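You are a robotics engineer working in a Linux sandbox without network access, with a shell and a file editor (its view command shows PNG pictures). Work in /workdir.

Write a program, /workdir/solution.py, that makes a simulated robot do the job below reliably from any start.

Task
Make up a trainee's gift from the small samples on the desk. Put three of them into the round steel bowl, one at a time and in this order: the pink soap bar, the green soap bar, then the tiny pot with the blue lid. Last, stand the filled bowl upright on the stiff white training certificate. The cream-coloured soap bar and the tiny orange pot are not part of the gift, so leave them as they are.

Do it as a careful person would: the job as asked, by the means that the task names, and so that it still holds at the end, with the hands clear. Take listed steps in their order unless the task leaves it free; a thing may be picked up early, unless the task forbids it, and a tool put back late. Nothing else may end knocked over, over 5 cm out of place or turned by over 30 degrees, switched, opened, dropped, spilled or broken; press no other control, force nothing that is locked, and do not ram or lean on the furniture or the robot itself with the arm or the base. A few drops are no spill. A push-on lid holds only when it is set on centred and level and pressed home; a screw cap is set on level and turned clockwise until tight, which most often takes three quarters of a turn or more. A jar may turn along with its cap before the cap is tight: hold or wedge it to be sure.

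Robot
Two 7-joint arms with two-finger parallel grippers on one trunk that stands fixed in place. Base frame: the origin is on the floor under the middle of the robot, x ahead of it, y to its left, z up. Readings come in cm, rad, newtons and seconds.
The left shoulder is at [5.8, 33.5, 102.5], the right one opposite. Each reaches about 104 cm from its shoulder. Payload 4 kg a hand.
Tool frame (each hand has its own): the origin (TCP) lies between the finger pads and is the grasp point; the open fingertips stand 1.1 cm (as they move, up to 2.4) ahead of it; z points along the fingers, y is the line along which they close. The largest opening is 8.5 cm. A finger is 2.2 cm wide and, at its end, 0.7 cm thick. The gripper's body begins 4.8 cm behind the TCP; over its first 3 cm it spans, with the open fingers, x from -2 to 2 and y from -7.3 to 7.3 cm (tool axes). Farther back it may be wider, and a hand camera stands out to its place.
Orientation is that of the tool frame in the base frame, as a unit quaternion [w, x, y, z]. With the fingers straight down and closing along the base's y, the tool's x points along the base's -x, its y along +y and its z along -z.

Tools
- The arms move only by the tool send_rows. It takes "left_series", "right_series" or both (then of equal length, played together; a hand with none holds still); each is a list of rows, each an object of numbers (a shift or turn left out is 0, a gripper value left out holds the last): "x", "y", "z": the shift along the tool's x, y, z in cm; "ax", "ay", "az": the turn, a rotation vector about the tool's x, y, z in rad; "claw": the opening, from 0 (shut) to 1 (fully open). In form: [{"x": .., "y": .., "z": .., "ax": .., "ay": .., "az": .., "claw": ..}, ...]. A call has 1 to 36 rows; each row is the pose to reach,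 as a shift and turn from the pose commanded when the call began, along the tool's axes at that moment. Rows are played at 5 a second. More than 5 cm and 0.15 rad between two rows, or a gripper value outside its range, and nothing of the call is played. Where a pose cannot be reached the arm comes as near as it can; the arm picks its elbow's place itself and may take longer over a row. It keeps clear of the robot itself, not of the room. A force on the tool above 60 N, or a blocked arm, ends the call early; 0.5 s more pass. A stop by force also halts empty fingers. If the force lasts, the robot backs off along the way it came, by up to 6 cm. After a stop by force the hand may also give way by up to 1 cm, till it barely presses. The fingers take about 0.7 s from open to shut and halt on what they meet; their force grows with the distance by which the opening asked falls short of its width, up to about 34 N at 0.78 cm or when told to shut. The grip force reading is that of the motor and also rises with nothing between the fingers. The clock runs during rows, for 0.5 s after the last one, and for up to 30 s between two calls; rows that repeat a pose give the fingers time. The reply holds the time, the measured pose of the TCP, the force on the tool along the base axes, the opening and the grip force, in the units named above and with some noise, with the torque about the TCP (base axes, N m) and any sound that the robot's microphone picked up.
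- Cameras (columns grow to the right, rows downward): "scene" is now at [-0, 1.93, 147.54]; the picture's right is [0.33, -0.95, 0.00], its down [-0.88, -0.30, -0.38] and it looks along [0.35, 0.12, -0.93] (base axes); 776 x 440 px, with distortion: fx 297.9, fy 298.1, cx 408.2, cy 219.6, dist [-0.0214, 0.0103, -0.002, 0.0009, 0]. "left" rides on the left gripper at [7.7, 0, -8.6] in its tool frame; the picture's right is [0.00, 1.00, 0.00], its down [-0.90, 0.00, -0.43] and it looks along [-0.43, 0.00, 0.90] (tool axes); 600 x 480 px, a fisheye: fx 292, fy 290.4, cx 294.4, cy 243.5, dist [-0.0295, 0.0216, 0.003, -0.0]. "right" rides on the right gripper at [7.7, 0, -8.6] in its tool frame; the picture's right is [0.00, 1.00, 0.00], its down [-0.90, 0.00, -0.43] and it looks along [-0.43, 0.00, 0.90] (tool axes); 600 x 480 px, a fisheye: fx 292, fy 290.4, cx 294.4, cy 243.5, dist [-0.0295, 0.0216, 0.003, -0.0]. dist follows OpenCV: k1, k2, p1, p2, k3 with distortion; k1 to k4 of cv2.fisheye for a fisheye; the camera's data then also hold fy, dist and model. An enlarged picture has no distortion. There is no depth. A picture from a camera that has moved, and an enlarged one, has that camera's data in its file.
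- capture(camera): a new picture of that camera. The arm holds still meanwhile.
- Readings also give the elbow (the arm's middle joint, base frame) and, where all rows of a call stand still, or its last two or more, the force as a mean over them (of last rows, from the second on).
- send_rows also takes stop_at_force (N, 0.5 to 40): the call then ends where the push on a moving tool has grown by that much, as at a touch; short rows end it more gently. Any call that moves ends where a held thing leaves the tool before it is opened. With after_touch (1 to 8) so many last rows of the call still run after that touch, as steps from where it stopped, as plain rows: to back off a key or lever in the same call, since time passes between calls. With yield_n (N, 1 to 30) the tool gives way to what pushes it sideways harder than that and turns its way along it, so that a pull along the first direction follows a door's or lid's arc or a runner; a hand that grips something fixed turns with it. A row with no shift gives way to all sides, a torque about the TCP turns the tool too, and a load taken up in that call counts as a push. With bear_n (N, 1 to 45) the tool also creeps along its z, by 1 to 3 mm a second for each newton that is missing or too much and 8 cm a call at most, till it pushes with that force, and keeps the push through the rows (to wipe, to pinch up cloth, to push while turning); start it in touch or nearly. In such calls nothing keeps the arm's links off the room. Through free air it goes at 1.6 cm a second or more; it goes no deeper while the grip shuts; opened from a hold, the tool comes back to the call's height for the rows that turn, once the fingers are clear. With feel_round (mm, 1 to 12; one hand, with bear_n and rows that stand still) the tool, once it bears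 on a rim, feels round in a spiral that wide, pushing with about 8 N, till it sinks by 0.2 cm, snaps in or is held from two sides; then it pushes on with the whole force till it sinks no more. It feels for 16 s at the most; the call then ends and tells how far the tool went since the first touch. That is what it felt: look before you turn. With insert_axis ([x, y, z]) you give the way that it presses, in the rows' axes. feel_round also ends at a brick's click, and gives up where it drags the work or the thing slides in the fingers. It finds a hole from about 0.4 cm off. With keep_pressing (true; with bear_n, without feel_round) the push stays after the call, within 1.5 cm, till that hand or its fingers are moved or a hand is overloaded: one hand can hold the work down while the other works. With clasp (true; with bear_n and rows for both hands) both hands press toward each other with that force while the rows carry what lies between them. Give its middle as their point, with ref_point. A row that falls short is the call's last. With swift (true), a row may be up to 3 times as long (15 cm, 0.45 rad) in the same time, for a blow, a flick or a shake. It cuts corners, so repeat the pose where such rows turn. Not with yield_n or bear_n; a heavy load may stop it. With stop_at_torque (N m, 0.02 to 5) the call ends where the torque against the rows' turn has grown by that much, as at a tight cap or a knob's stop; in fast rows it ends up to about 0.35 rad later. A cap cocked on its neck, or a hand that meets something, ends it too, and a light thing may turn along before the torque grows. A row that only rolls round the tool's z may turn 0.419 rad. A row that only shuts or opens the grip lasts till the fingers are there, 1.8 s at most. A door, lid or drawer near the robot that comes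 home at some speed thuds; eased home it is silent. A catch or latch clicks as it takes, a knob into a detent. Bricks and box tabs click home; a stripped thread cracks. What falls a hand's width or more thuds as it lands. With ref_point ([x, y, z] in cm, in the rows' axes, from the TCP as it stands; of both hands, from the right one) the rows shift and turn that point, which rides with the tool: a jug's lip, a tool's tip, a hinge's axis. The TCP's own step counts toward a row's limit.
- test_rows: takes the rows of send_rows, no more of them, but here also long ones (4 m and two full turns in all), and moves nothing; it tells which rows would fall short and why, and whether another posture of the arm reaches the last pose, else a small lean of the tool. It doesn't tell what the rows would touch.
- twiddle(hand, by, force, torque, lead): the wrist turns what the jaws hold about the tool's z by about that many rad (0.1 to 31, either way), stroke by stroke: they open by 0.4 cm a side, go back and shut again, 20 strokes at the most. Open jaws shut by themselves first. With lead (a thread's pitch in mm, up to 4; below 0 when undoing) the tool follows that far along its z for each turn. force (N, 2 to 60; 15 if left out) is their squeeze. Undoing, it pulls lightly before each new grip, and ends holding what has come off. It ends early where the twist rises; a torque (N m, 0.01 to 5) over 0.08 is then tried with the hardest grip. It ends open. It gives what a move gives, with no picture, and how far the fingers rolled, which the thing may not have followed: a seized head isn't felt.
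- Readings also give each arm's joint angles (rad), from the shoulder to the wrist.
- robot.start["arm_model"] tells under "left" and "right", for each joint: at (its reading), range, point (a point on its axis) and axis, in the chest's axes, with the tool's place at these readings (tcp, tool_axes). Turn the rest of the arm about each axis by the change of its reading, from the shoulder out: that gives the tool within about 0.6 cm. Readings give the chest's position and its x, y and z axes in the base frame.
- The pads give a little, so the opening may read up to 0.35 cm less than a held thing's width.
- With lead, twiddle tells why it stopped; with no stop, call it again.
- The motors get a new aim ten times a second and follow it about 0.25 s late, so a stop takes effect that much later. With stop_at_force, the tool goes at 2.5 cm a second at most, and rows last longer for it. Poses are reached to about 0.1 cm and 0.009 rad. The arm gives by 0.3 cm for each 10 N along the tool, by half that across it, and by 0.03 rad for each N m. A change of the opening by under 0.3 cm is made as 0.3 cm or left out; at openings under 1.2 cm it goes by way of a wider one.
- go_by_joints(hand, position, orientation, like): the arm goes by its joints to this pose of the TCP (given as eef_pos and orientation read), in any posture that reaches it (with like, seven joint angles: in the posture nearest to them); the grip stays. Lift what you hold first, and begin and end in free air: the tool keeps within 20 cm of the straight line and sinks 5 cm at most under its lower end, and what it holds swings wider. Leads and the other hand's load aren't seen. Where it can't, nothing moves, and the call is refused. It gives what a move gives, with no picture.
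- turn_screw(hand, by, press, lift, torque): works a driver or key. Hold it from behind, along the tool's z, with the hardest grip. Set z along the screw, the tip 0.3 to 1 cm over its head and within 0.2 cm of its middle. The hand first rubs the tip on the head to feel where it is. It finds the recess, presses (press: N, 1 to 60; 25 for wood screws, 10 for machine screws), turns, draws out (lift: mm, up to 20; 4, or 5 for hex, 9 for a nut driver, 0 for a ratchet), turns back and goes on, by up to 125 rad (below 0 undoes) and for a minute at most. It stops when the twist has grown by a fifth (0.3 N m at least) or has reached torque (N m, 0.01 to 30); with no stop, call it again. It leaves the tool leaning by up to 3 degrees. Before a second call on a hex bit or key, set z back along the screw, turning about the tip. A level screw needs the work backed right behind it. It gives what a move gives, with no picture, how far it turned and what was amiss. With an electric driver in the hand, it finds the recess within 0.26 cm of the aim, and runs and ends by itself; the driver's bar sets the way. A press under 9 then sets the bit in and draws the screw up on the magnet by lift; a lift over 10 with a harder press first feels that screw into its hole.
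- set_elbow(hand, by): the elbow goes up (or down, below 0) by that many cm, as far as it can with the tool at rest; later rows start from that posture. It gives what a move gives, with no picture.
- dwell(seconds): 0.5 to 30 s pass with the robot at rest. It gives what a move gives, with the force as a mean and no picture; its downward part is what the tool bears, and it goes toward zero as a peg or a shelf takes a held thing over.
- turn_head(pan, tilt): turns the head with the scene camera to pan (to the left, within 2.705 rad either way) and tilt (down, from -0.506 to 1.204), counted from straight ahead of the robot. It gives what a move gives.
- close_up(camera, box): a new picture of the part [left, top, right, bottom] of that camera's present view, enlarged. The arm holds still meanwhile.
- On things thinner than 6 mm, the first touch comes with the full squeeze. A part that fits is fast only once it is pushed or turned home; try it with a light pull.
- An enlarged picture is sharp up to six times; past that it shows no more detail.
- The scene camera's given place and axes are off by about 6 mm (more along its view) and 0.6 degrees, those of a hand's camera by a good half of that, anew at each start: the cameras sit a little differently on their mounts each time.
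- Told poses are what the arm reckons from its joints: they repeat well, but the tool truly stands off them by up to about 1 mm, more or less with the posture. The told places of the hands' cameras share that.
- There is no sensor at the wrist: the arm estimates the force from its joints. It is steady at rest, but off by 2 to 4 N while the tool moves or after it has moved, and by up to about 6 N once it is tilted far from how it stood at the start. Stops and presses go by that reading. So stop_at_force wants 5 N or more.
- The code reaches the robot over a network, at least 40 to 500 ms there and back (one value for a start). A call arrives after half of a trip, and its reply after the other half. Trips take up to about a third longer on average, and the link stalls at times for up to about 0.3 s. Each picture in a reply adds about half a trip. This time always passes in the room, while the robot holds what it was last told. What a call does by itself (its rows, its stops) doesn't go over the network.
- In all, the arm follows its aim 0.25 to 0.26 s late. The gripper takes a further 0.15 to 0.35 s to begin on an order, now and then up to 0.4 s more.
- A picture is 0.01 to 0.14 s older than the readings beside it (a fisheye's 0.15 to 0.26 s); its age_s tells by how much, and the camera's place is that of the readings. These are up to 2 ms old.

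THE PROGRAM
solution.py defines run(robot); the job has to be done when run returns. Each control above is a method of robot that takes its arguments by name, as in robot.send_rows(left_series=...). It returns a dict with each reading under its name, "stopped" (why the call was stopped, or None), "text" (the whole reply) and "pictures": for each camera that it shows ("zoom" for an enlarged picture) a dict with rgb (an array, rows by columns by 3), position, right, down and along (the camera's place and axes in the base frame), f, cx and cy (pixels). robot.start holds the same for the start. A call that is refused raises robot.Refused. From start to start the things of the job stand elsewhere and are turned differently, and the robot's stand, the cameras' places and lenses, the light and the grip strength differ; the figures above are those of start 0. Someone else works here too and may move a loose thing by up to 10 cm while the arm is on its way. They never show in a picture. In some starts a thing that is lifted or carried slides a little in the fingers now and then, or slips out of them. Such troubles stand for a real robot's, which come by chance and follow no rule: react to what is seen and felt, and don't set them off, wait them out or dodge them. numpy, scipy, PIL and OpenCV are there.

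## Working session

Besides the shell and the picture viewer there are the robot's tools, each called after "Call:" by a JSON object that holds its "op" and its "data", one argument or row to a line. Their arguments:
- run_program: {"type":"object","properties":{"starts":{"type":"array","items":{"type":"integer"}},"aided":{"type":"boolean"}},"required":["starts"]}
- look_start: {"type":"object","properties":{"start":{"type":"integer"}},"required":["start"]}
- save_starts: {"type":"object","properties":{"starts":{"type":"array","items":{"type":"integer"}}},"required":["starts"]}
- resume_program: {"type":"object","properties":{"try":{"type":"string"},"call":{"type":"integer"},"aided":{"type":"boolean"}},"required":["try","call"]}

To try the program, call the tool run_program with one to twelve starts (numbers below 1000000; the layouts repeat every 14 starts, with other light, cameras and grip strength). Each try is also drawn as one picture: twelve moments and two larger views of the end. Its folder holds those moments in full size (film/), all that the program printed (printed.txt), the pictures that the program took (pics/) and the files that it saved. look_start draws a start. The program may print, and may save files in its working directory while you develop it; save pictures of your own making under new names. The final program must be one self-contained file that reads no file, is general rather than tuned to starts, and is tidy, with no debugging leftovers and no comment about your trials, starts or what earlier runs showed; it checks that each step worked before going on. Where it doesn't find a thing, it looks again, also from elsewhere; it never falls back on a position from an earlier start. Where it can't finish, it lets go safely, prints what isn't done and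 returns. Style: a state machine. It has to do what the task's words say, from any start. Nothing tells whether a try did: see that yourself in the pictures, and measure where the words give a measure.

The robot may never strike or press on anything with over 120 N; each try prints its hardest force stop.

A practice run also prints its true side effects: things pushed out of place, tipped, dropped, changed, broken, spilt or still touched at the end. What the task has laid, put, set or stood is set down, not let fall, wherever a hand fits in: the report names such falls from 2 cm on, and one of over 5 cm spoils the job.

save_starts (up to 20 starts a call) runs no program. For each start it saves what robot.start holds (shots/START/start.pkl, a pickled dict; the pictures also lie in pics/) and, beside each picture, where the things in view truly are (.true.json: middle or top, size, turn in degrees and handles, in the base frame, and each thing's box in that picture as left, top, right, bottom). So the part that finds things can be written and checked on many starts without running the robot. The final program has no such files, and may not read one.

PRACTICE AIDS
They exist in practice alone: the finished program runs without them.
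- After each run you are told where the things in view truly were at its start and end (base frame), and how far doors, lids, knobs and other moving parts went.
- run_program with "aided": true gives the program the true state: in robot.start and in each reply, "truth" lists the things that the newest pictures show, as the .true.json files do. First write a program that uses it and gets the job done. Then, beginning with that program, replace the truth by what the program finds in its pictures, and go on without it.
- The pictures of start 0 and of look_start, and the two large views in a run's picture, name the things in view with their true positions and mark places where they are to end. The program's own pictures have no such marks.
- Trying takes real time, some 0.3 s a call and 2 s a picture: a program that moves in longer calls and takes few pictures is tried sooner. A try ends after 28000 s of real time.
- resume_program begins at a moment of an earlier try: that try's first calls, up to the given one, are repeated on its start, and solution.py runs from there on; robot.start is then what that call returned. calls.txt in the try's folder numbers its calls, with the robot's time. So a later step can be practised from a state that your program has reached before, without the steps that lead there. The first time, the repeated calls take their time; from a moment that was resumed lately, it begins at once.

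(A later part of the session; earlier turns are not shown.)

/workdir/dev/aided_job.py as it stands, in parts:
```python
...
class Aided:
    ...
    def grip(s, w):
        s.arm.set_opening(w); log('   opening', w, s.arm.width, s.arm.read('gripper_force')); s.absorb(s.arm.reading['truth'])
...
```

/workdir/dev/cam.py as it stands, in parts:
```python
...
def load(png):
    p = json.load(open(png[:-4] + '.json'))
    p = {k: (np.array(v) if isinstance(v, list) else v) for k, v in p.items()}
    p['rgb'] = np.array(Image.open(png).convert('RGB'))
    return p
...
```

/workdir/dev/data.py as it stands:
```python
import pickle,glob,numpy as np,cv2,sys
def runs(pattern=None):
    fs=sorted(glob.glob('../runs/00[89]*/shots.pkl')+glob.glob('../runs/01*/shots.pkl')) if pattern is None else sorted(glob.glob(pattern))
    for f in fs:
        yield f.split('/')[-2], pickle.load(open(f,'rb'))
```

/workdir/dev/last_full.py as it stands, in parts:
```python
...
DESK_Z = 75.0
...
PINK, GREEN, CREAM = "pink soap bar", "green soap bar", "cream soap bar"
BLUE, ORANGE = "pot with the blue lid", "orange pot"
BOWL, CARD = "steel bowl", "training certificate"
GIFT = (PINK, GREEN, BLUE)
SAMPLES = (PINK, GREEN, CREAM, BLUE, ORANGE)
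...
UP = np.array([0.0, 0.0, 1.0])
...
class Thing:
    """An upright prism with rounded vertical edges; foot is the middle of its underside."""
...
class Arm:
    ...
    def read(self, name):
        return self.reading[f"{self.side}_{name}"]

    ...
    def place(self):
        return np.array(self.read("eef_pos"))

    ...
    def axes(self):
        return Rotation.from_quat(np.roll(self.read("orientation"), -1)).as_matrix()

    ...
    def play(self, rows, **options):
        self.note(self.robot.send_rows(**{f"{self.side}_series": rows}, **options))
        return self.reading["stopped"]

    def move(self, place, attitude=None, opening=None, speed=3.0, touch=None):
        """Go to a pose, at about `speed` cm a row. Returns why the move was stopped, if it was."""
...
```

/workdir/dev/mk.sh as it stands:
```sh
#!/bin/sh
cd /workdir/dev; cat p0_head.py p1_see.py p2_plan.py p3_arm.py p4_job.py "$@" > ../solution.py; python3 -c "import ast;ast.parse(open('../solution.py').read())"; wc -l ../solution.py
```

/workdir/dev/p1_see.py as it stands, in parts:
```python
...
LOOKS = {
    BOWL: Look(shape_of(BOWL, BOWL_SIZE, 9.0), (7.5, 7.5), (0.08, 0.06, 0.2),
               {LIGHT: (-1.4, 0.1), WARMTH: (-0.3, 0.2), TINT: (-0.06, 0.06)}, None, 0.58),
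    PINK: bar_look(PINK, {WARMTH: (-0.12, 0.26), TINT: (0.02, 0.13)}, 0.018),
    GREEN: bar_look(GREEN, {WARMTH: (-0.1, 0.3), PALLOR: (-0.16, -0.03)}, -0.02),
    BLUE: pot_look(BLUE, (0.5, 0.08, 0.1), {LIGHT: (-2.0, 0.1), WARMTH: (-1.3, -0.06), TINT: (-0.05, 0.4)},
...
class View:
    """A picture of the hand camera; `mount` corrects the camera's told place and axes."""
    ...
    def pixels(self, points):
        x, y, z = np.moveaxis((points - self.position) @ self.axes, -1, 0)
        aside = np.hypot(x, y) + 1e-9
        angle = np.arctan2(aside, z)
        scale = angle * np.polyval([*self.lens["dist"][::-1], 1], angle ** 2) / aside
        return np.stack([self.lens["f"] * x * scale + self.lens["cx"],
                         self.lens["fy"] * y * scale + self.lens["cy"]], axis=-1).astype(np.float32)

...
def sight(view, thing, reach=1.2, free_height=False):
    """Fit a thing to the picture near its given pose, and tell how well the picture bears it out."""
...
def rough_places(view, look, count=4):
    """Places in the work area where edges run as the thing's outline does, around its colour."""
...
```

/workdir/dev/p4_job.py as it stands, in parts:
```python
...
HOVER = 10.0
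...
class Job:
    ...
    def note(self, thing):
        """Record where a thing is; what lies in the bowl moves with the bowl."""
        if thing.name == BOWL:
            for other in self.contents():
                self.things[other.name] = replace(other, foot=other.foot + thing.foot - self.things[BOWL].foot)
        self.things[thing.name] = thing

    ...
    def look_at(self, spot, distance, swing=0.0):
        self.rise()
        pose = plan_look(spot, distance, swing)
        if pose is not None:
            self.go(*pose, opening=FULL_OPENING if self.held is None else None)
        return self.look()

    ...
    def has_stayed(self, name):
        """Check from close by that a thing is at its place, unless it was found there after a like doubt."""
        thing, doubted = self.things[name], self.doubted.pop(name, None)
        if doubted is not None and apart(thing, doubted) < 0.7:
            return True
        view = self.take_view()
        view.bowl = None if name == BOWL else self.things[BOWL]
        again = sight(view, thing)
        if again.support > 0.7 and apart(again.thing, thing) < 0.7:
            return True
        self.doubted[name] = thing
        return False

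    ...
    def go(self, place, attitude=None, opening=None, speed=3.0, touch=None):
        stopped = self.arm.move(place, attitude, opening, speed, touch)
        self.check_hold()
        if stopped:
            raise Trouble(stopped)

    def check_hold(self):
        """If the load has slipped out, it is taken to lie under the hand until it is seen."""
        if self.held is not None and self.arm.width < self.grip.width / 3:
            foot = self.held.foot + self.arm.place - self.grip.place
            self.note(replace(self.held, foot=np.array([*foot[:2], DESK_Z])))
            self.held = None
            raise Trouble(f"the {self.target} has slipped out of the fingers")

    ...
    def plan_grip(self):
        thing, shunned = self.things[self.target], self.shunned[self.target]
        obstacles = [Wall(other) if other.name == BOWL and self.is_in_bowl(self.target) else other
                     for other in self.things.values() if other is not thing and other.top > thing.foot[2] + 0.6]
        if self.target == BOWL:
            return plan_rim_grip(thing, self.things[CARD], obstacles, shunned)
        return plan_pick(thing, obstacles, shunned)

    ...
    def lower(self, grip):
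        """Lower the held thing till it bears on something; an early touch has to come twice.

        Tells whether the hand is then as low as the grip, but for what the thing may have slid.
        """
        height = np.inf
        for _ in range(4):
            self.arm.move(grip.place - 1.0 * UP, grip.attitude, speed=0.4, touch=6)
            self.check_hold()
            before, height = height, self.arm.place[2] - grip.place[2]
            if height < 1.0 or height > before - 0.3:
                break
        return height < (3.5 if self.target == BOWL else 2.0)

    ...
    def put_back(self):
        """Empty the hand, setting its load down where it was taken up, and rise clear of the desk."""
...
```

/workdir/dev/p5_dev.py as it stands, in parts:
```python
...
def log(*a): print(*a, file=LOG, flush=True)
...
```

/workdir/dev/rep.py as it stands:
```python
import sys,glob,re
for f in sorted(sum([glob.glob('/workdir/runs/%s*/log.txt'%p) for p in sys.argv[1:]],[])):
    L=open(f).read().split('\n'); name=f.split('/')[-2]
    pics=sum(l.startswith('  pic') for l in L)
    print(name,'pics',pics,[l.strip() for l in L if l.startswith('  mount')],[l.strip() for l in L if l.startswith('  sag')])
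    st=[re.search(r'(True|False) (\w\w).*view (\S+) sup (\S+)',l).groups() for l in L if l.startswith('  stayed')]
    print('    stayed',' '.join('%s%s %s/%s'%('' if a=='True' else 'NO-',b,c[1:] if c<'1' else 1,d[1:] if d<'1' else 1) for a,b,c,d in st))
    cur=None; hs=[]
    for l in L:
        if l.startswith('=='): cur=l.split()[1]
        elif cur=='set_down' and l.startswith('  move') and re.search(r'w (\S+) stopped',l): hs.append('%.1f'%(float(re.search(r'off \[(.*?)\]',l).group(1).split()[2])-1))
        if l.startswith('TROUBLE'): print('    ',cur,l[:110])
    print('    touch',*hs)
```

```bash
cd /workdir/dev; python3 rep.py 013; sed -n 14,125p ../runs/013_start17/log.txt | cut -c1-150
```

```text
013_start14 pics 22 ['mount [-0.08  0.04 -0.38] [0.19 0.27 0.05]'] ['sag 0.94']
    stayed pi 1/.89 st .53/1 gr 1/1 st .70/1 po 1/1 st .38/1 st .50/1
    touch 0.1 0.1 0.1 0.0
013_start15 pics 23 ['mount [0.29 0.41 0.09] [-0.34 -0.28 -0.05]'] ['sag 0.67']
    stayed pi 1/.74 st .55/1 gr .78/1 st .26/.96 po 1/1 st .39/1 st .48/.98
    touch 0.1 0.1 0.0 0.0
013_start16 pics 22 ['mount [0.09 0.01 0.05] [ 0.05  0.1  -0.01]'] ['sag 0.80']
    stayed pi 1/.94 st .54/1 gr 1/1 st .70/.99 po 1/1 st .24/1 st .51/.98
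    touch 0.4 0.6 0.2 1.3 1.1
013_start17 pics 34 ['mount [0.35 0.49 0.73] [-0.1   0.29  0.01]'] ['sag 0.81', 'sag 0.97']
    stayed pi 1/.92 pi .73/.99 pi .74/.97 st .62/1 gr 1/1 st .47/.96 po 1/1 st .41/.97 st .44/1 st .42/1
     carry_sample TROUBLE stopped in row 9 (left hand): the held thing left the tool; the commanded pose is now the measured one
     recover TROUBLE the pink soap bar has slipped out of the fingers
     carry_sample TROUBLE stopped in row 7 (left hand): the held thing left the tool; the commanded pose is now the measured one
     recover TROUBLE the pink soap bar has slipped out of the fingers
     carry_bowl TROUBLE the steel bowl has slipped out of the fingers
    touch 0.6 0.6 0.0 0.1
== review None t=25
  move [55.5 29.7 99.9] [-0.08 -0.01 -0.  ] off [0. 0. 0.] w 8.52 
  pic 3
  seen steel(59.9 30.1 75.0 0) pink (61.8 -1.5 75.0 -4) green(72.9 9.0 75.0 -90) blue (73.0 19.0 75.0 0) cream(61.9 49.1 75.0 -90) train(37.2 16.5 75.
== approach pink soap bar t=29
  move [61.7 -1.6 87.7] [-0.07 -0.    0.  ] off [-0.1 -0.1  0. ] w 8.52 
  pic 4
  seen pink (61.9 -1.7 75.0 -2) green(73.0 9.1 75.0 -90)
  move [61.9 -1.7 87.6] [-0.05 -0.    0.  ] off [-0.   0.  -0.1] w 8.52 
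== grasp pink soap bar t=35
  move [61.9 -1.6 77.7] [-0.04  0.01  0.  ] off [ 0.   0.1 -0. ] w 8.52 
  pic 5
  stayed True pink soap bar view 1.00 sup 0.92 [-0.07  0.03  0.  ]
  opening 0 5.19
== carry_sample pink soap bar t=42
  move [61.8 -1.7 88.2] [-0.03  0.01 -0.  ] off [-0.   0.1 -0. ] w 5.19 
  move [61.4 20.2 88.6] [-0.28  0.24 -0.  ] off [  0.4 -12.6  -0.3] w 1.89 stopped in row 9 (left hand): the held thing left the tool; the comman
TROUBLE stopped in row 9 (left hand): the held thing left the tool; the commanded pose is now the measured one
== recover pink soap bar t=47
  move [61.4 20.2 88.2] [-0.28  0.24 -0.  ] off [0. 0. 0.] w 0.0 
TROUBLE the pink soap bar has slipped out of the fingers
== recover pink soap bar t=48
  opening 8.4 8.43
== review pink soap bar t=52
  move [54.8 30.3 99.7] [-0.06 -0.   -0.  ] off [-0.  -0.  -0.2] w 8.43 
  pic 6
  seen steel(59.9 30.1 75.0 0) green(72.9 9.1 75.0 -90) blue (72.9 19.1 75.0 0) cream(62.0 49.1 75.0 90) train(37.2 16.5 75.0 -81)
  move [56.6 21.3 94.9] [-0.23 -0.    0.01] off [ 0.1 -0.   0.1] w 8.43 
  pic 7
  seen steel(59.9 30.0 75.0 0) pink (61.7 16.1 75.0 -6) orang(75.9 31.1 75.0 0) train(37.3 16.5 75.0 -81)
== approach pink soap bar t=56
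  move [61.7 16.  87. ] [-1.67  0.01 -0.  ] off [-0. -0. -0.] w 8.43 
  pic 8
  seen pink (61.6 16.2 75.0 -7) green(72.9 9.1 75.0 -90)
  move [61.6 16.2 87.1] [-1.69 -0.01  0.  ] off [0.  0.1 0. ] w 8.43 
== grasp pink soap bar t=62
  move [61.6 16.2 77. ] [-1.69  0.   -0.  ] off [ 0. -0. -0.] w 8.43 
  pic 9
  stayed True pink soap bar view 0.73 sup 0.99 [ 0.01 -0.02  0.  ]
  opening 0 7.59
== carry_sample pink soap bar t=69
  move [61.7 16.1 87.5] [-1.69  0.01 -0.  ] off [ 0.1 -0.  -0. ] w 6.27 stopped in row 7 (left hand): the held thing left the tool; the comman
TROUBLE stopped in row 7 (left hand): the held thing left the tool; the commanded pose is now the measured one
== recover pink soap bar t=71
  move [61.7 16.1 87.6] [-1.69  0.01 -0.  ] off [0. 0. 0.] w 0.0 
TROUBLE the pink soap bar has slipped out of the fingers
== recover pink soap bar t=72
  opening 8.5 8.52
== review pink soap bar t=79
  move [54.8 30.3 99.8] [-0.06 -0.   -0.  ] off [-0.  -0.  -0.1] w 8.52 
  pic 10
  seen steel(59.9 30.1 75.0 0) pink (61.7 16.4 75.0 -3) green(72.9 9.1 75.0 90) blue (72.9 19.1 75.0 0) cream(61.9 49.1 75.0 90) train(37.2 16.5 75.0 
== approach pink soap bar t=81
  move [61.7 16.5 87. ] [-1.62 -0.    0.01] off [ 0.   0.  -0.1] w 8.52 
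  pic 11
  seen pink (61.6 16.5 75.0 -2) green(72.9 9.2 75.0 -90) blue (72.9 19.2 75.0 0)
  move [61.7 16.5 87.1] [-1.61  0.   -0.  ] off [ 0.1 -0.   0.1] w 8.52 
== grasp pink soap bar t=87
  move [61.6 16.6 77. ] [-1.61 -0.   -0.  ] off [-0.   0.1 -0. ] w 8.52 
  pic 12
  stayed True pink soap bar view 0.74 sup 0.97 [-0.03 -0.02  0.  ]
  opening 0 7.59
== carry_sample pink soap bar t=94
  move [61.7 16.4 87.6] [-1.61  0.01 -0.  ] off [ 0.1 -0.   0. ] w 7.59 
  move [61.  31.7 87.9] [-2.16 -0.    0.2 ] off [-0.  -0.1  0.1] w 7.59 
  pic 13
  stayed True steel bowl view 0.62 sup 1.00 [-0.05  0.08  0.  ]
  landing pink (61.3 32.1 75.8 -34)
== set_down pink soap bar t=98
  move [61.1 31.7 79. ] [-2.16  0.    0.2 ] off [ 0.1 -0.1  1.6] w 7.59 stopped in row 12 (left hand): the force on the tool changed by as muc
  opening 8.5 8.52
  move [61.1 31.6 87. ] [-2.17  0.    0.2 ] off [-0.  -0.1  0. ] w 8.52 
== review pink soap bar t=108
  move [54.8 30.4 99.9] [-0.06 -0.    0.  ] off [ 0.  0. -0.] w 8.52 
  pic 14
  seen steel(59.9 30.1 75.0 0) pink (61.0 31.7 75.8 -34) green(72.9 9.1 75.0 90) blue (72.9 19.1 75.0 0) cream(61.9 49.1 75.0 -90) train(37.2 16.5 75.
== approach green soap bar t=113
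  move [72.9  9.5 87.7] [-1.57  0.   -0.3 ] off [-0.   0.1  0.1] w 8.52 
  pic 15
  seen green(72.9 9.1 75.0 -90) blue (73.0 19.2 75.0 0)
  move [73.   9.4 87.6] [-1.57 -0.   -0.31] off [ 0.1 -0.  -0. ] w 8.52 
== grasp green soap bar t=119
  move [72.9  9.5 77.7] [-1.57 -0.   -0.3 ] off [-0.   0.   0.1] w 8.52 
  pic 16
  stayed True green soap bar view 1.00 sup 1.00 [-0.03 -0.03  0.  ]
  opening 0 5.19
== carry_sample green soap bar t=126
  move [72.9  9.4 88.1] [-1.57 -0.   -0.3 ] off [-0. -0. -0.] w 5.19 
  move [62.3 31.7 90.4] [ 0.63  0.   -0.3 ] off [ 0.  -0.1 -0. ] w 5.19 
  pic 17
  stayed True steel bowl view 0.47 sup 0.96 [0.07 0.02 0.  ]
  landing green(62.6 32.0 78.2 36)
== set_down green soap bar t=134
  move [62.3 31.8 81.4] [ 0.64 -0.   -0.3 ] off [ 0.1 -0.   1.6] w 5.19 stopped in row 12 (left hand): the force on the tool changed by as muc
  opening 6.2 6.21
  move [62.2 31.8 89.4] [ 0.64 -0.   -0.3 ] off [-0.1 -0.   0.1] w 6.21 
== review green soap bar t=144
  move [54.8 30.4 99.9] [-0.06  0.   -0.  ] off [ 0. -0. -0.] w 8.52 
  pic 18
  seen steel(60.0 30.0 75.0 0) green(62.6 32.0 78.2 36) blue (72.9 19.1 75.0 0) cream(61.9 49.1 75.0 90) train(37.2 16.5 75.0 -81)
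== approach pot with the blue lid t=146
  move [72.4 19.1 87.7] [-0.26 -0.   -0.3 ] off [-0.1 -0.1 -0.1] w 7.11 
  pic 19
  seen blue (72.9 19.1 75.0 0) orang(75.9 31.1 75.0 0)
  move [72.5 19.2 87.9] [-0.26  0.   -0.31] off [ 0.  -0.   0.1] w 7.11 
== grasp pot with the blue lid t=151
  move [72.5 19.2 77.8] [-0.26 -0.   -0.3 ] off [ 0.   0.  -0.1] w 7.11 
  pic 20
  stayed True pot with the blue lid view 1.00 sup 1.00 [-0.03 -0.02  0.  ]
  opening 0 3.75
== carry_sample pot with the blue lid t=158
  move [72.5 19.2 88.3] [-0.26 -0.   -0.3 ] off [0. 0. 0.] w 3.75 
```

View /workdir/runs/013_start17/film.png

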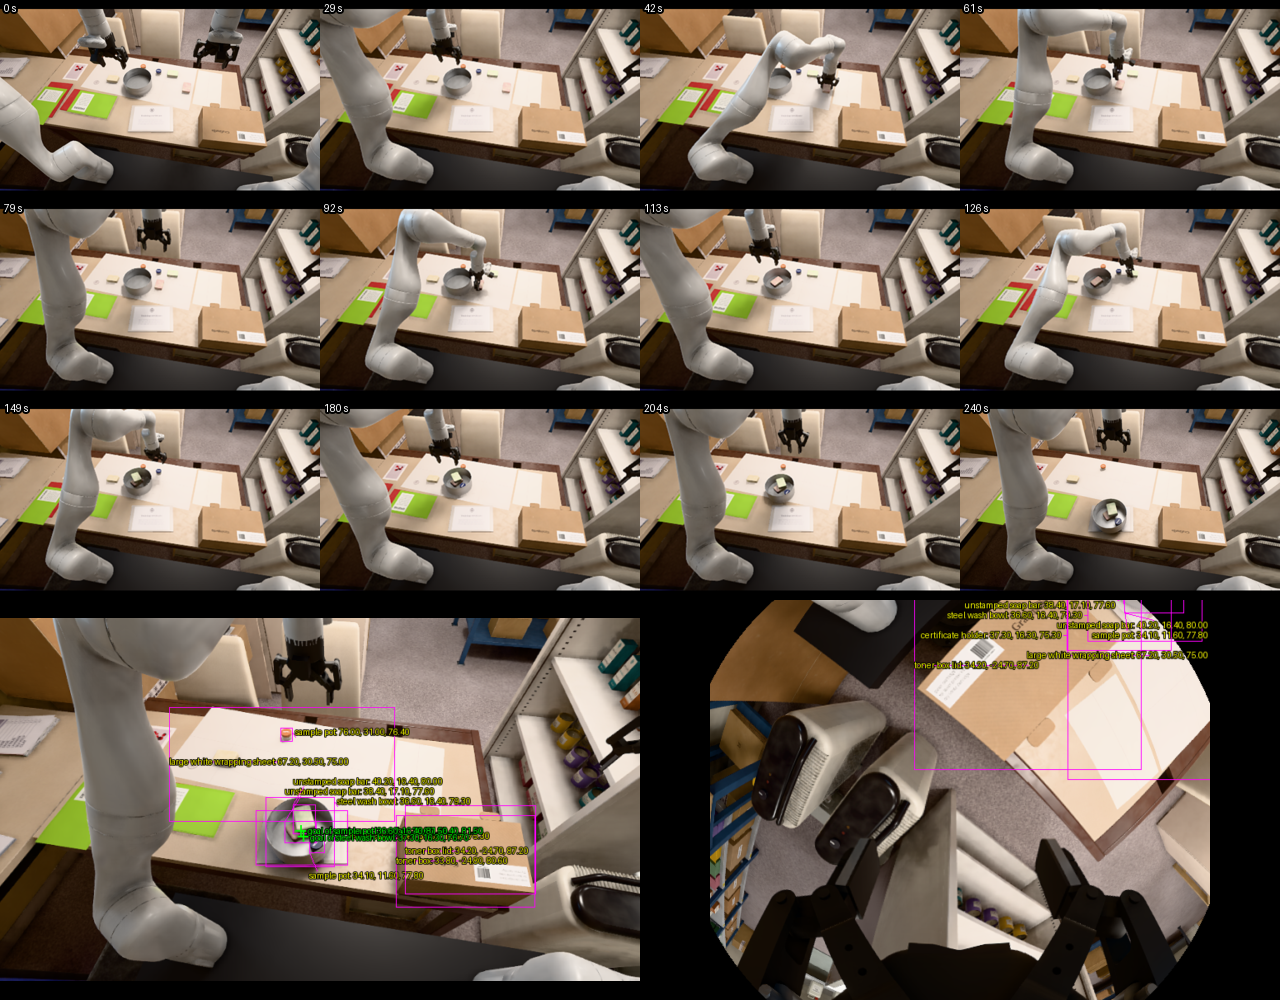

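```bash
cd /workdir/dev; python3 - <<'EOF'
s=open('p4_job.py').read()
s=s.replace('''        stopped = self.arm.move(place, attitude, opening, speed, touch)
        self.check_hold()
''','''        stopped = self.arm.move(place, attitude, opening, speed, touch)
        self.check_hold(stopped)
''')
s=s.replace('''    def check_hold(self):''','''    def check_hold(self, stopped):''')
s=s.replace('''        if self.held is not None and self.arm.width < self.grip.width / 3:''','''        if self.held is not None and (self.arm.width < self.grip.width / 3 or "left the tool" in str(stopped)):''')
s=s.replace('''            self.arm.move(grip.place - 1.0 * UP, grip.attitude, speed=0.4, touch=6)
            self.check_hold()
''','''            self.check_hold(self.arm.move(grip.place - 1.0 * UP, grip.attitude, speed=0.4, touch=6))
''')
s=s.replace("again.support > 0.7 and","again.support > 0.62 and")
open('p4_job.py','w').write(s)
EOF
cat > p6_drop.py <<'EOF'

RNG = None
class Drops(Job):
    """Practice only: lets samples fall near the rim and records how they come to lie."""
    count = Counter()
    def truth(self, name):
        r = self.robot.capture(camera='left'); kind = 'soap' if 'soap' in name else 'pot'
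        ts = [t for t in r['truth'] if kind in t['name']]
        others = [o for o in self.things.values() if o.name != name and o.name in SAMPLES] 
        ts = [t for t in ts if all(np.linalg.norm(np.array(t['centre']) - o.foot - o.size[2] / 2 * UP) > 1.8 for o in others)]
        return ts
    def carry_sample(self):
        self.carry_z = self.grip.place[2] + HOVER + 0.5
        self.go([*self.grip.place[:2], self.carry_z], speed=2.0)
        bowl = self.things[BOWL]; n = self.target
        a = RNG.uniform(-2.2, -0.9); u = np.array([np.cos(a), np.sin(a), 0])
        r = 8.8 + (RNG.uniform(-1.2, 4.0) if n != BLUE else RNG.uniform(-0.8, 2.5))
        spot = bowl.foot * [1, 1, 0] + r * u + self.carry_z * UP
        att = np.array([RNG.uniform(-1.5, 0.7), RNG.choice([0, 0.1, -0.2, 0.25]), self.grip.attitude[2]])
        self.go(spot + 6 * u, att)
        d_ = self.arm.axes.T @ -u
        rows = [dict(x=float(d_[0] * k), y=float(d_[1] * k), z=float(d_[2] * k)) for k in (2, 4, 6, 8, 8)]
        rows[1]['claw'] = min(1.0, (self.grip.width + 1.0) / 8.5)
        self.arm.play(rows); self.robot.dwell(seconds=2)
        self.note(replace(self.held, foot=np.array([*spot[:2], DESK_Z]))); self.held = None
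        self.look_at(spot * [1, 1, 0] + 77 * UP, 30); ts = self.truth(n)
        self.count[n] += 1
        log('DROP', n, 'r %.1f' % r, [(t['centre'], 'rad %.1f' % np.linalg.norm(np.array(t['centre'][:2]) - bowl.foot[:2]), t['tilt'], t['yaw']) for t in ts], n in self.seen)
        odd = not ts or ts[0]['tilt'] not in ((0, 1, 2, 178, 179, 180) if n != BLUE else (0, 1, 2))
        if odd and ts:
            c = np.array(ts[0]['centre'])
            SHOTS[-1]['odd'] = (n, ts[0])
            for st in [(c, 20, 0.0), (c + [0, -7, 0], 22, 1.3), (c + [-7, 3, 0], 26, -1.3)]:
                self.look_at(*st); SHOTS[-1]['odd'] = (n, ts[0])
        if odd or self.count[n] >= 4 or n not in self.seen or self.plan_grip() is None:
            if ts: self.things[n] = replace(self.things[n], foot=np.array([*ts[0]['centre'][:2], ts[0]['centre'][2] - 1.3]))
            if n == BLUE: return None
            self.target = GIFT[GIFT.index(n) + 1]
        return self.approach
    def recover(self):
        self.put_back(); self.look_at(self.things[self.target].crown, 26)
        return self.approach if self.troubles[self.target] < 3 else None

def run(robot):
    global RNG
    RNG = np.random.default_rng(int(abs(robot.start['left_eef_pos'][0]) * 100))
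    job = Drops(robot)
    try: job.run()
    finally: pickle.dump(SHOTS, open('shots.pkl', 'wb'))
EOF
./mk.sh p5_dev.py p6_drop.py
```

```text
1111 ../solution.py
```

Call:
{"op": "run_program", "data": {
  "starts": [18,19,20,21],
  "aided": true
}}

```text
start 18: the program ran to its end; ended at 167 s after 81 calls; force stops 0; side effects: soap bar was dropped, not set down; soap bar was dropped, not set down; unstamped soap bar was let fall 10 cm into its place; unstamped soap bar was let fall 8 cm into its place; picture: runs/014_start18/film.png
truly, at the start (base frame, cm): unstamped soap bar middle [52.9, -7.4, 76.2], turned -179.0 degrees; steel wash bowl middle [50.8, 25.0, 78.8], turned -98.0 degrees; unstamped soap bar middle [73.0, 4.0, 76.2], turned 90.0 degrees; sample pot middle [73.0, 14.0, 76.4], turned 90.0 degrees; certificate holder middle [38.0, 0.8, 75.2], turned -95.0 degrees; toner box lid middle [34.2, -29.7, 87.2], turned to 4.6 degrees (shut 0.0, open 130.0); toner box middle [33.8, -29.8, 80.6], turned 92.0 degrees; new toner cartridge middle [33.8, -29.8, 79.4], turned 92.0 degrees; wrapping paper offcut middle [65.0, -21.2, 75.0], its own corners [[79.1, -31.1, 75.0], [80.8, -14.1, 75.0], [50.9, -11.3, 75.0], [49.3, -28.2, 75.0]], 100% lying open
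truly, at the end (base frame, cm): unstamped soap bar middle [48.2, 5.0, 76.6], turned 122.0 degrees; steel wash bowl middle [50.8, 25.1, 78.8], turned -98.0 degrees; unstamped soap bar middle [54.3, 12.9, 77.6], turned -139.0 degrees; sample pot middle [66.1, 4.1, 77.0], turned 81.0 degrees; certificate holder middle [37.7, 0.8, 75.2], turned -94.0 degrees; large white wrapping sheet middle [67.2, 25.5, 75.0], its own corners [[81.6, -13.0, 75.0], [88.6, 60.6, 75.0], [52.8, 64.1, 75.1], [45.7, -9.6, 75.0]], 100% lying open; sample pot middle [76.0, 26.0, 76.4], turned 90.0 degrees; toner box lid middle [34.2, -29.7, 87.2], turned to 4.6 degrees (shut 0.0, open 130.0); unstamped soap bar middle [62.0, 44.0, 76.2], turned 90.0 degrees; toner box middle [33.8, -29.8, 80.6], turned 92.0 degrees; wrapping paper offcut middle [65.0, -21.2, 75.0], its own corners [[79.1, -31.1, 75.0], [80.8, -14.1, 75.0], [50.9, -11.3, 75.0], [49.3, -28.2, 75.0]], 100% lying open
truly, parts that move: toner box lid turns from 0 (shut) to 130 (open) degrees: 4.6 at the start, 4.6 to 4.6 on the way, 4.6 at the end

start 19: the program ran to its end; ended at 173 s after 88 calls; force stops 0; side effects: soap bar was dropped, not set down; soap bar was dropped, not set down; sample pot was dropped, not set down; unstamped soap bar was let fall 7 cm into its place; unstamped soap bar was let fall 10 cm into its place; sample pot was let fall 7 cm into its place; picture: runs/014_start19/film.png
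truly, at the start (base frame, cm): unstamped soap bar middle [69.2, -1.8, 76.2], turned 145.0 degrees; steel wash bowl middle [60.0, 30.0, 78.8], turned 90.0 degrees; unstamped soap bar middle [73.0, 9.0, 76.2], turned 90.0 degrees; sample pot middle [73.0, 19.0, 76.4], turned 90.0 degrees; certificate holder middle [33.9, 10.8, 75.2], turned -105.0 degrees; toner box lid middle [34.2, -24.8, 87.2], turned to 4.6 degrees (shut 0.0, open 130.0); toner box middle [33.8, -24.8, 80.6], turned 92.0 degrees; new toner cartridge middle [33.8, -24.8, 79.4], turned 92.0 degrees
truly, at the end (base frame, cm): unstamped soap bar middle [70.7, 17.1, 76.2], turned -84.0 degrees; steel wash bowl middle [60.0, 30.4, 78.8], turned 89.0 degrees; unstamped soap bar middle [55.0, 16.1, 77.6], turned 145.0 degrees; sample pot middle [58.3, 25.8, 77.9], turned -11.0 degrees; certificate holder middle [33.9, 10.8, 75.2], turned -105.0 degrees; large white wrapping sheet middle [67.2, 30.5, 75.0], its own corners [[81.6, -8.1, 75.0], [88.7, 65.6, 75.0], [52.8, 69.1, 75.1], [45.7, -4.6, 75.0]], 100% lying open; unstamped soap bar middle [62.0, 49.0, 76.2], turned 90.0 degrees; green folder middle [41.2, 54.5, 75.5], its own corners [[48.9, 41.2, 75.3], [49.8, 67.2, 75.5], [33.5, 67.8, 75.5], [32.6, 41.8, 75.4]], 100% lying open; toner box lid middle [34.2, -24.8, 87.2], turned to 4.6 degrees (shut 0.0, open 130.0); sample pot middle [76.0, 31.0, 76.4], turned 90.0 degrees; red board folder middle [41.6, 59.5, 75.2], turned 87.0 degrees; toner box middle [33.8, -24.8, 80.6], turned 92.0 degrees
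truly, parts that move: toner box lid turns from 0 (shut) to 130 (open) degrees: 4.6 at the start, 4.6 to 4.6 on the way, 4.6 at the end

start 20: the program ran to its end; ended at 223 s after 116 calls; force stops 0; side effects: soap bar was dropped, not set down; soap bar was dropped, not set down; sample pot was dropped, not set down; unstamped soap bar was let fall 10 cm into its place; unstamped soap bar was let fall 7 cm into its place; sample pot was let fall 8 cm into its place; picture: runs/014_start20/film.png
truly, at the start (base frame, cm): unstamped soap bar middle [63.0, -5.8, 76.2], turned -150.0 degrees; steel wash bowl middle [55.0, 25.0, 78.8], turned 90.0 degrees; unstamped soap bar middle [68.0, 4.0, 76.2], turned 90.0 degrees; sample pot middle [68.0, 14.0, 76.4], turned 90.0 degrees; certificate holder middle [29.9, 10.3, 75.3], turned -69.0 degrees; toner box lid middle [29.2, -29.8, 87.2], turned to 4.6 degrees (shut 0.0, open 130.0); wrapping paper offcut middle [60.0, -21.2, 75.0], its own corners [[74.1, -31.1, 75.0], [75.7, -14.2, 75.0], [45.9, -11.3, 75.0], [44.3, -28.2, 75.0]], 100% lying open; toner box middle [28.8, -29.8, 80.6], turned 92.0 degrees; new toner cartridge middle [28.8, -29.8, 79.4], turned 92.0 degrees; unstamped soap bar middle [57.0, 44.0, 76.2], turned 90.0 degrees; large white wrapping sheet middle [62.2, 25.5, 75.0], its own corners [[76.6, -13.1, 75.0], [83.7, 60.6, 75.0], [47.8, 64.1, 75.1], [40.7, -9.6, 75.0]], 100% lying open; green folder middle [36.2, 49.5, 75.5], its own corners [[43.9, 36.2, 75.3], [44.8, 62.2, 75.5], [28.5, 62.8, 75.5], [27.6, 36.8, 75.4]], 100% lying open; sample pot middle [71.0, 26.0, 76.4], turned 90.0 degrees; red board folder middle [36.6, 54.5, 75.2], turned 87.0 degrees
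truly, at the end (base frame, cm): unstamped soap bar middle [53.8, 6.0, 76.2], turned -149.0 degrees; steel wash bowl middle [55.0, 26.1, 78.8], turned 92.0 degrees; unstamped soap bar middle [60.5, 10.5, 77.6], turned 169.0 degrees; sample pot middle [53.7, 25.5, 77.3], turned 83.0 degrees; certificate holder middle [29.9, 10.3, 75.3], turned -69.0 degrees; unstamped soap bar middle [57.0, 44.0, 76.2], turned 90.0 degrees; green folder middle [36.2, 49.5, 75.5], its own corners [[43.9, 36.2, 75.3], [44.8, 62.2, 75.5], [28.5, 62.8, 75.5], [27.6, 36.8, 75.4]], 100% lying open; large white wrapping sheet middle [62.2, 25.5, 75.0], its own corners [[76.6, -13.1, 75.0], [83.7, 60.6, 75.0], [47.8, 64.1, 75.1], [40.7, -9.6, 75.0]], 100% lying open; red board folder middle [36.6, 54.5, 75.2], turned 87.0 degrees; toner box lid middle [29.2, -29.8, 87.2], turned to 4.6 degrees (shut 0.0, open 130.0); sample pot middle [71.0, 26.0, 76.4], turned 90.0 degrees; toner box middle [28.8, -29.8, 80.6], turned 92.0 degrees
truly, parts that move: toner box lid turns from 0 (shut) to 130 (open) degrees: 4.6 at the start, 4.6 to 4.6 on the way, 4.6 at the end

start 21: the program ran to its end; ended at 339 s after 181 calls; force stops 0; side effects: soap bar was dropped, not set down; soap bar was dropped, not set down; sample pot was dropped, not set down; unstamped soap bar was let fall 10 cm into its place; unstamped soap bar was let fall 6 cm into its place; sample pot was let fall 9 cm into its place; picture: runs/014_start21/film.png
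truly, at the start (base frame, cm): unstamped soap bar middle [64.8, -6.7, 76.2], turned 83.0 degrees; steel wash bowl middle [55.0, 25.0, 78.8], turned 90.0 degrees; unstamped soap bar middle [68.0, 4.0, 76.2], turned 90.0 degrees; sample pot middle [68.0, 14.0, 76.4], turned 90.0 degrees; certificate holder middle [30.7, 1.1, 75.3], turned 98.0 degrees; toner box lid middle [29.2, -29.8, 87.2], turned to 4.6 degrees (shut 0.0, open 130.0); large white wrapping sheet middle [62.2, 25.5, 75.0], its own corners [[76.6, -13.1, 75.0], [83.7, 60.6, 75.0], [47.8, 64.1, 75.1], [40.7, -9.6, 75.0]], 100% lying open; unstamped soap bar middle [57.0, 44.0, 76.2], turned 90.0 degrees; sample pot middle [71.0, 26.0, 76.4], turned 90.0 degrees; toner box middle [28.8, -29.8, 80.6], turned 92.0 degrees; wrapping paper offcut middle [60.0, -21.2, 75.0], its own corners [[74.1, -31.1, 75.0], [75.7, -14.2, 75.0], [45.9, -11.3, 75.0], [44.3, -28.2, 75.0]], 100% lying open; new toner cartridge middle [28.8, -29.8, 79.4], turned 92.0 degrees; green folder middle [36.2, 49.5, 75.5], its own corners [[43.9, 36.2, 75.3], [44.8, 62.2, 75.5], [28.5, 62.8, 75.5], [27.6, 36.8, 75.4]], 100% lying open; red board folder middle [36.6, 54.5, 75.2], turned 87.0 degrees
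truly, at the end (base frame, cm): unstamped soap bar middle [46.3, 14.6, 76.2], turned -168.0 degrees; steel wash bowl middle [55.4, 25.8, 78.8], turned 92.0 degrees; unstamped soap bar middle [48.3, 16.6, 80.0], turned -40.0 degrees; sample pot middle [55.2, 13.5, 76.4], turned -44.0 degrees; certificate holder middle [30.7, 1.1, 75.2], turned 98.0 degrees; large white wrapping sheet middle [62.5, 25.5, 75.0], its own corners [[77.4, -12.8, 75.0], [83.4, 61.0, 75.0], [47.5, 63.8, 75.1], [41.6, -9.9, 75.0]], 100% lying open; sample pot middle [71.2, 26.1, 76.4], turned 91.0 degrees; unstamped soap bar middle [57.0, 43.9, 76.2], turned 91.0 degrees; toner box lid middle [29.2, -29.8, 87.2], turned to 4.6 degrees (shut 0.0, open 130.0); green folder middle [36.2, 49.5, 75.5], its own corners [[43.9, 36.2, 75.3], [44.8, 62.2, 75.5], [28.5, 62.8, 75.5], [27.6, 36.8, 75.4]], 100% lying open; toner box middle [28.8, -29.8, 80.6], turned 92.0 degrees; red board folder middle [36.6, 54.5, 75.2], turned 87.0 degrees
truly, parts that move: toner box lid turns from 0 (shut) to 130 (open) degrees: 4.6 at the start, 4.6 to 4.6 on the way, 4.6 at the end
grasp: the fingers have not caught the pink soap bar well
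grasp: the fingers have not caught the pink soap bar well
carry_sample: the green soap bar has slipped out of the fingers
carry_sample: the green soap bar has slipped out of the fingers
```

```bash
cd /workdir/dev; grep -h -E "DROP|TROUBLE" ../runs/014*/log.txt | cut -c1-170; cat > e11.py <<'EOF'
from e1 import *
ims=[]
for name,S in runs('../runs/014*/shots.pkl'):
    k=0
    for i,s in enumerate(S):
        if 'odd' in s and 'odd' in S[i-1] and 'odd' not in S[i-2]:
            for j in (i,i+2):
                q=S[j]; v=View(q['pic'],q['mount']); p=v.pixels(np.array(q['odd'][1]['centre'])).astype(int)
                im=cv2.getRectSubPix(q['pic']['rgb'],(200,200),(float(p[0]),float(p[1]))); cv2.putText(im,'%s %d'%(name[-2:],j),(3,14),0,.5,(255,255,0),1); ims.append(im)
while len(ims)%6: ims.append(ims[0]*0)
cv2.imwrite('../tmp_odd.png',np.vstack([np.hstack(ims[i:i+6]) for i in range(0,len(ims),6)])[...,::-1])
EOF
python3 e11.py
```

```text
DROP pink soap bar r 11.3 [([48.2, 5.0, 76.6], 'rad 20.1', 5, 122.0)] True
DROP green soap bar r 10.7 [([51.4, 12.7, 76.2], 'rad 12.3', 0, 175.0)] True
DROP green soap bar r 12.1 [([54.3, 12.9, 77.6], 'rad 12.7', 90, -139.0)] False
DROP pot with the blue lid r 8.2 [([66.1, 4.1, 77.0], 'rad 26.1', 90, 81.0)] False
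DROP pink soap bar r 9.7 [([69.7, 17.4, 76.2], 'rad 15.9', 180, -75.0)] False
DROP green soap bar r 11.4 [([57.4, 17.1, 76.2], 'rad 13.2', 0, 124.0)] True
DROP green soap bar r 11.4 [([55.0, 16.1, 77.6], 'rad 14.7', 90, 145.0)] False
DROP pot with the blue lid r 10.4 [([66.0, 17.9, 76.4], 'rad 13.9', 0, 54.0)] True
DROP pot with the blue lid r 8.0 [([58.3, 25.8, 77.9], 'rad 4.9', 90, -11.0)] False
DROP pink soap bar r 8.1 [([54.0, 6.4, 76.2], 'rad 18.6', 180, -145.0)] False
DROP green soap bar r 7.8 [([61.3, 11.5, 76.2], 'rad 14.9', 180, 170.0)] True
DROP green soap bar r 7.9 [([48.7, 10.4, 76.2], 'rad 16.2', 0, 127.0)] True
DROP green soap bar r 12.3 [([55.5, 13.3, 76.2], 'rad 12.1', 0, -166.0)] True
DROP green soap bar r 9.0 [([60.5, 10.5, 77.6], 'rad 16.0', 90, 169.0)] False
DROP pot with the blue lid r 10.4 [([59.2, 16.0, 76.4], 'rad 10.7', 0, 85.0)] True
DROP pot with the blue lid r 9.0 [([53.7, 25.5, 77.3], 'rad 1.5', 180, 83.0)] False
DROP pink soap bar r 11.4 [([54.5, 11.4, 76.2], 'rad 13.5', 0, -149.0)] True
DROP pink soap bar r 9.7 [([61.5, 8.1, 76.2], 'rad 17.8', 180, -88.0)] True
TROUBLE the fingers have not caught the pink soap bar well
TROUBLE the fingers have not caught the pink soap bar well
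DROP pink soap bar r 9.5 [([47.1, 6.8, 76.2], 'rad 19.8', 0, 99.0)] True
DROP pink soap bar r 12.1 [([46.4, 14.6, 76.2], 'rad 13.5', 0, -167.0)] True
DROP green soap bar r 7.9 [([55.3, 1.6, 76.2], 'rad 23.1', 180, -109.0)] True
DROP green soap bar r 12.7 [([58.6, 11.9, 76.2], 'rad 13.6', 180, -28.0)] True
DROP green soap bar r 9.0 [([57.9, 8.6, 76.2], 'rad 16.7', 0, -37.0)] True
DROP green soap bar r 8.9 [([48.3, 16.6, 80.0], 'rad 11.4', 90, -40.0)] False
DROP pot with the blue lid r 10.3 [([55.2, 13.5, 76.4], 'rad 12.2', 180, -44.0)] False
```

View /workdir/tmp_odd.png

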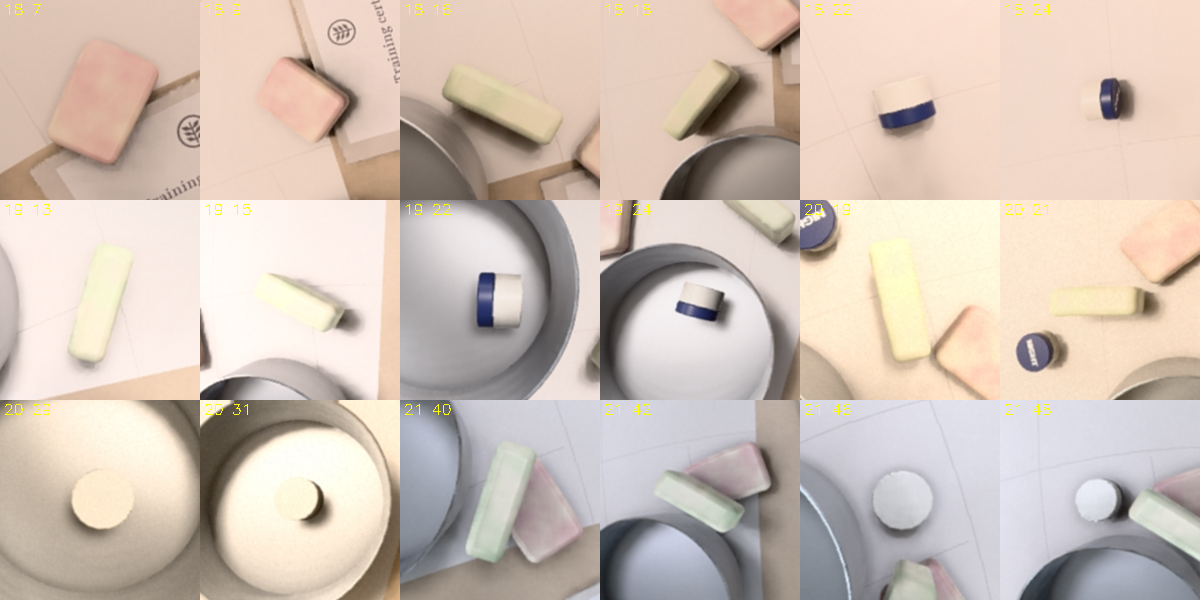

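```bash
cd /workdir/dev; grep -B12 -A1 -h "TROUBLE" ../runs/014_start21/log.txt | cut -c1-150 | head -50; grep -B3 -h "DROP pink.*False" ../runs/014*/log.txt | cut -c1-170
```

```text
  seen steel(54.9 24.9 75.0 0) pink (61.6 7.9 75.0 -87) green(68.0 3.9 75.0 -90) blue (68.0 13.9 75.0 0) cream(57.0 43.8 75.0 -89) orang(70.9 25.9 75.
DROP pink soap bar r 9.7 [([61.5, 8.1, 76.2], 'rad 17.8', 180, -88.0)] True
== approach pink soap bar t=81
  move [61.3  8.1 88. ] [-1.52  0.3  -0.15] off [0.1 0.  0. ] w 8.51 
  pic 10
  seen pink (61.5 7.8 75.0 -87) green(68.0 3.8 75.0 -90) blue (67.9 13.7 75.0 0)
  move [61.1  8.  88. ] [-1.52  0.3  -0.15] off [-0.  0.  0.] w 8.51 
== grasp pink soap bar t=86
  move [61.1  7.9 78. ] [-1.52  0.31 -0.15] off [-0. -0. -0.] w 8.51 
  pic 11
  stayed True pink soap bar view 1.00 sup 0.91 [-0.06 -0.03  0.  ]
  opening 0 5.57
TROUBLE the fingers have not caught the pink soap bar well
  opening 8.4 8.45
--
  pic 12
  seen steel(55.2 24.9 75.0 0) pink (61.7 8.0 75.0 -88) green(68.5 4.1 75.0 -89) blue (68.3 14.0 75.0 0) orang(71.1 26.0 75.0 0)
== approach pink soap bar t=100
  move [61.3  8.  87.8] [ 1.61 -0.3   0.  ] off [-0.   0.  -0.1] w 8.45 
  pic 13
  seen pink (61.6 7.9 75.0 -88) green(68.5 4.0 75.0 -89) blue (68.3 13.9 75.0 0)
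  move [61.3  8.  87.9] [ 1.61 -0.3  -0.  ] off [0.1 0.  0. ] w 8.45 
== grasp pink soap bar t=106
  move [61.2  7.9 77.8] [ 1.61 -0.3   0.  ] off [-0. -0. -0.] w 8.45 
  pic 14
  stayed True pink soap bar view 1.00 sup 0.99 [0.03 0.03 0.  ]
  opening 0 5.57
TROUBLE the fingers have not caught the pink soap bar well
  opening 8.4 8.45
  move [61.  22.9 98.3] [-0.2  0.   0. ] off [ 0.   0.1 -0.1] w 8.53 
  pic 6
  seen steel(60.0 30.1 75.0 0) green(73.0 9.0 75.0 90) blue (74.7 18.5 75.0 0) cream(62.1 49.0 75.0 90) orang(76.0 31.0 75.0 0)
DROP pink soap bar r 9.7 [([69.7, 17.4, 76.2], 'rad 15.9', 180, -75.0)] False
--
  move [51.4 18.4 98.4] [-0.32 -0.    0.  ] off [-0.  0. -0.] w 8.53 
  pic 6
  seen steel(55.2 25.1 75.0 0) blue (68.1 13.9 75.0 0) cream(57.3 43.9 75.0 90) orang(71.2 25.9 75.0 0) train(30.2 10.4 75.0 -69)
DROP pink soap bar r 8.1 [([54.0, 6.4, 76.2], 'rad 18.6', 180, -145.0)] False
```

```bash
cd /workdir/dev; cat >> e1.py <<'EOF'
def load_shot(run,i):
    s=pickle.load(open(glob.glob('../runs/%s/shots.pkl'%run)[0],'rb'))[i]; return shot_view(s)
def shot_view(s):
    v=View(s['pic'],s['mount']); v.clear=s['clear'].copy(); K={n:(replace(LOOKS[n].shape,**t) if 'lie' not in t else Thing(**t)) for n,t in s['things'].items()}; v.bowl=K.get(BOWL); return v,K,s
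def ds(r): return 'view%.2f sup%.2f con%.2f %s at %s'%(r.in_view,r.support,r.contrast,np.array2string(r.colour,precision=3),r.thing.foot.round(1))
EOF
cat > e12.py <<'EOF'
from e1 import *
ims=[]
for run,i,xy,yaw in [('014_start19',6,(69.7,17.4),75),('014_start20',6,(54,6.4),-35)]:
    v,K,s=load_shot(run,i)
    for y in (yaw,-yaw):
        t=replace(LOOKS[PINK].shape,foot=np.array([*xy,75.]),yaw=np.radians(y)); print(ds(sight(v,t)))
    print([(r.foot.round(1),round(np.degrees(r.yaw))) for r in rough_places(v,LOOKS[PINK])])
    ims.append(s['pic']['rgb'])
cv2.imwrite('../tmp_odd.png',np.hstack(ims)[...,::-1])
EOF
python3 e12.py
```

```text
view1.00 sup0.58 con0.32 [-0.07   0.052  0.029  0.039] at [70.5 17.2 75. ]
view1.00 sup0.93 con0.42 [-0.066  0.053  0.031  0.041] at [69.8 17.4 75. ]
[(array([69.6, 17.2, 75. ]), 108), (array([46. , 50.8, 75. ]), 12), (array([16.8, 52.4, 75. ]), 48), (array([24.8,  6.8, 75. ]), 108)]
view1.00 sup0.44 con0.00 [-0.052  0.062  0.03   0.04 ] at [53.4  5.2 75. ]
view1.00 sup0.78 con0.19 [-0.056  0.062  0.039  0.05 ] at [54.1  6.4 75. ]
[(array([54.,  6., 75.]), 36), (array([ 24., -10.,  75.]), 96), (array([22.8, 16.4, 75. ]), 108), (array([50.4, 64.8, 75. ]), 12)]
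```

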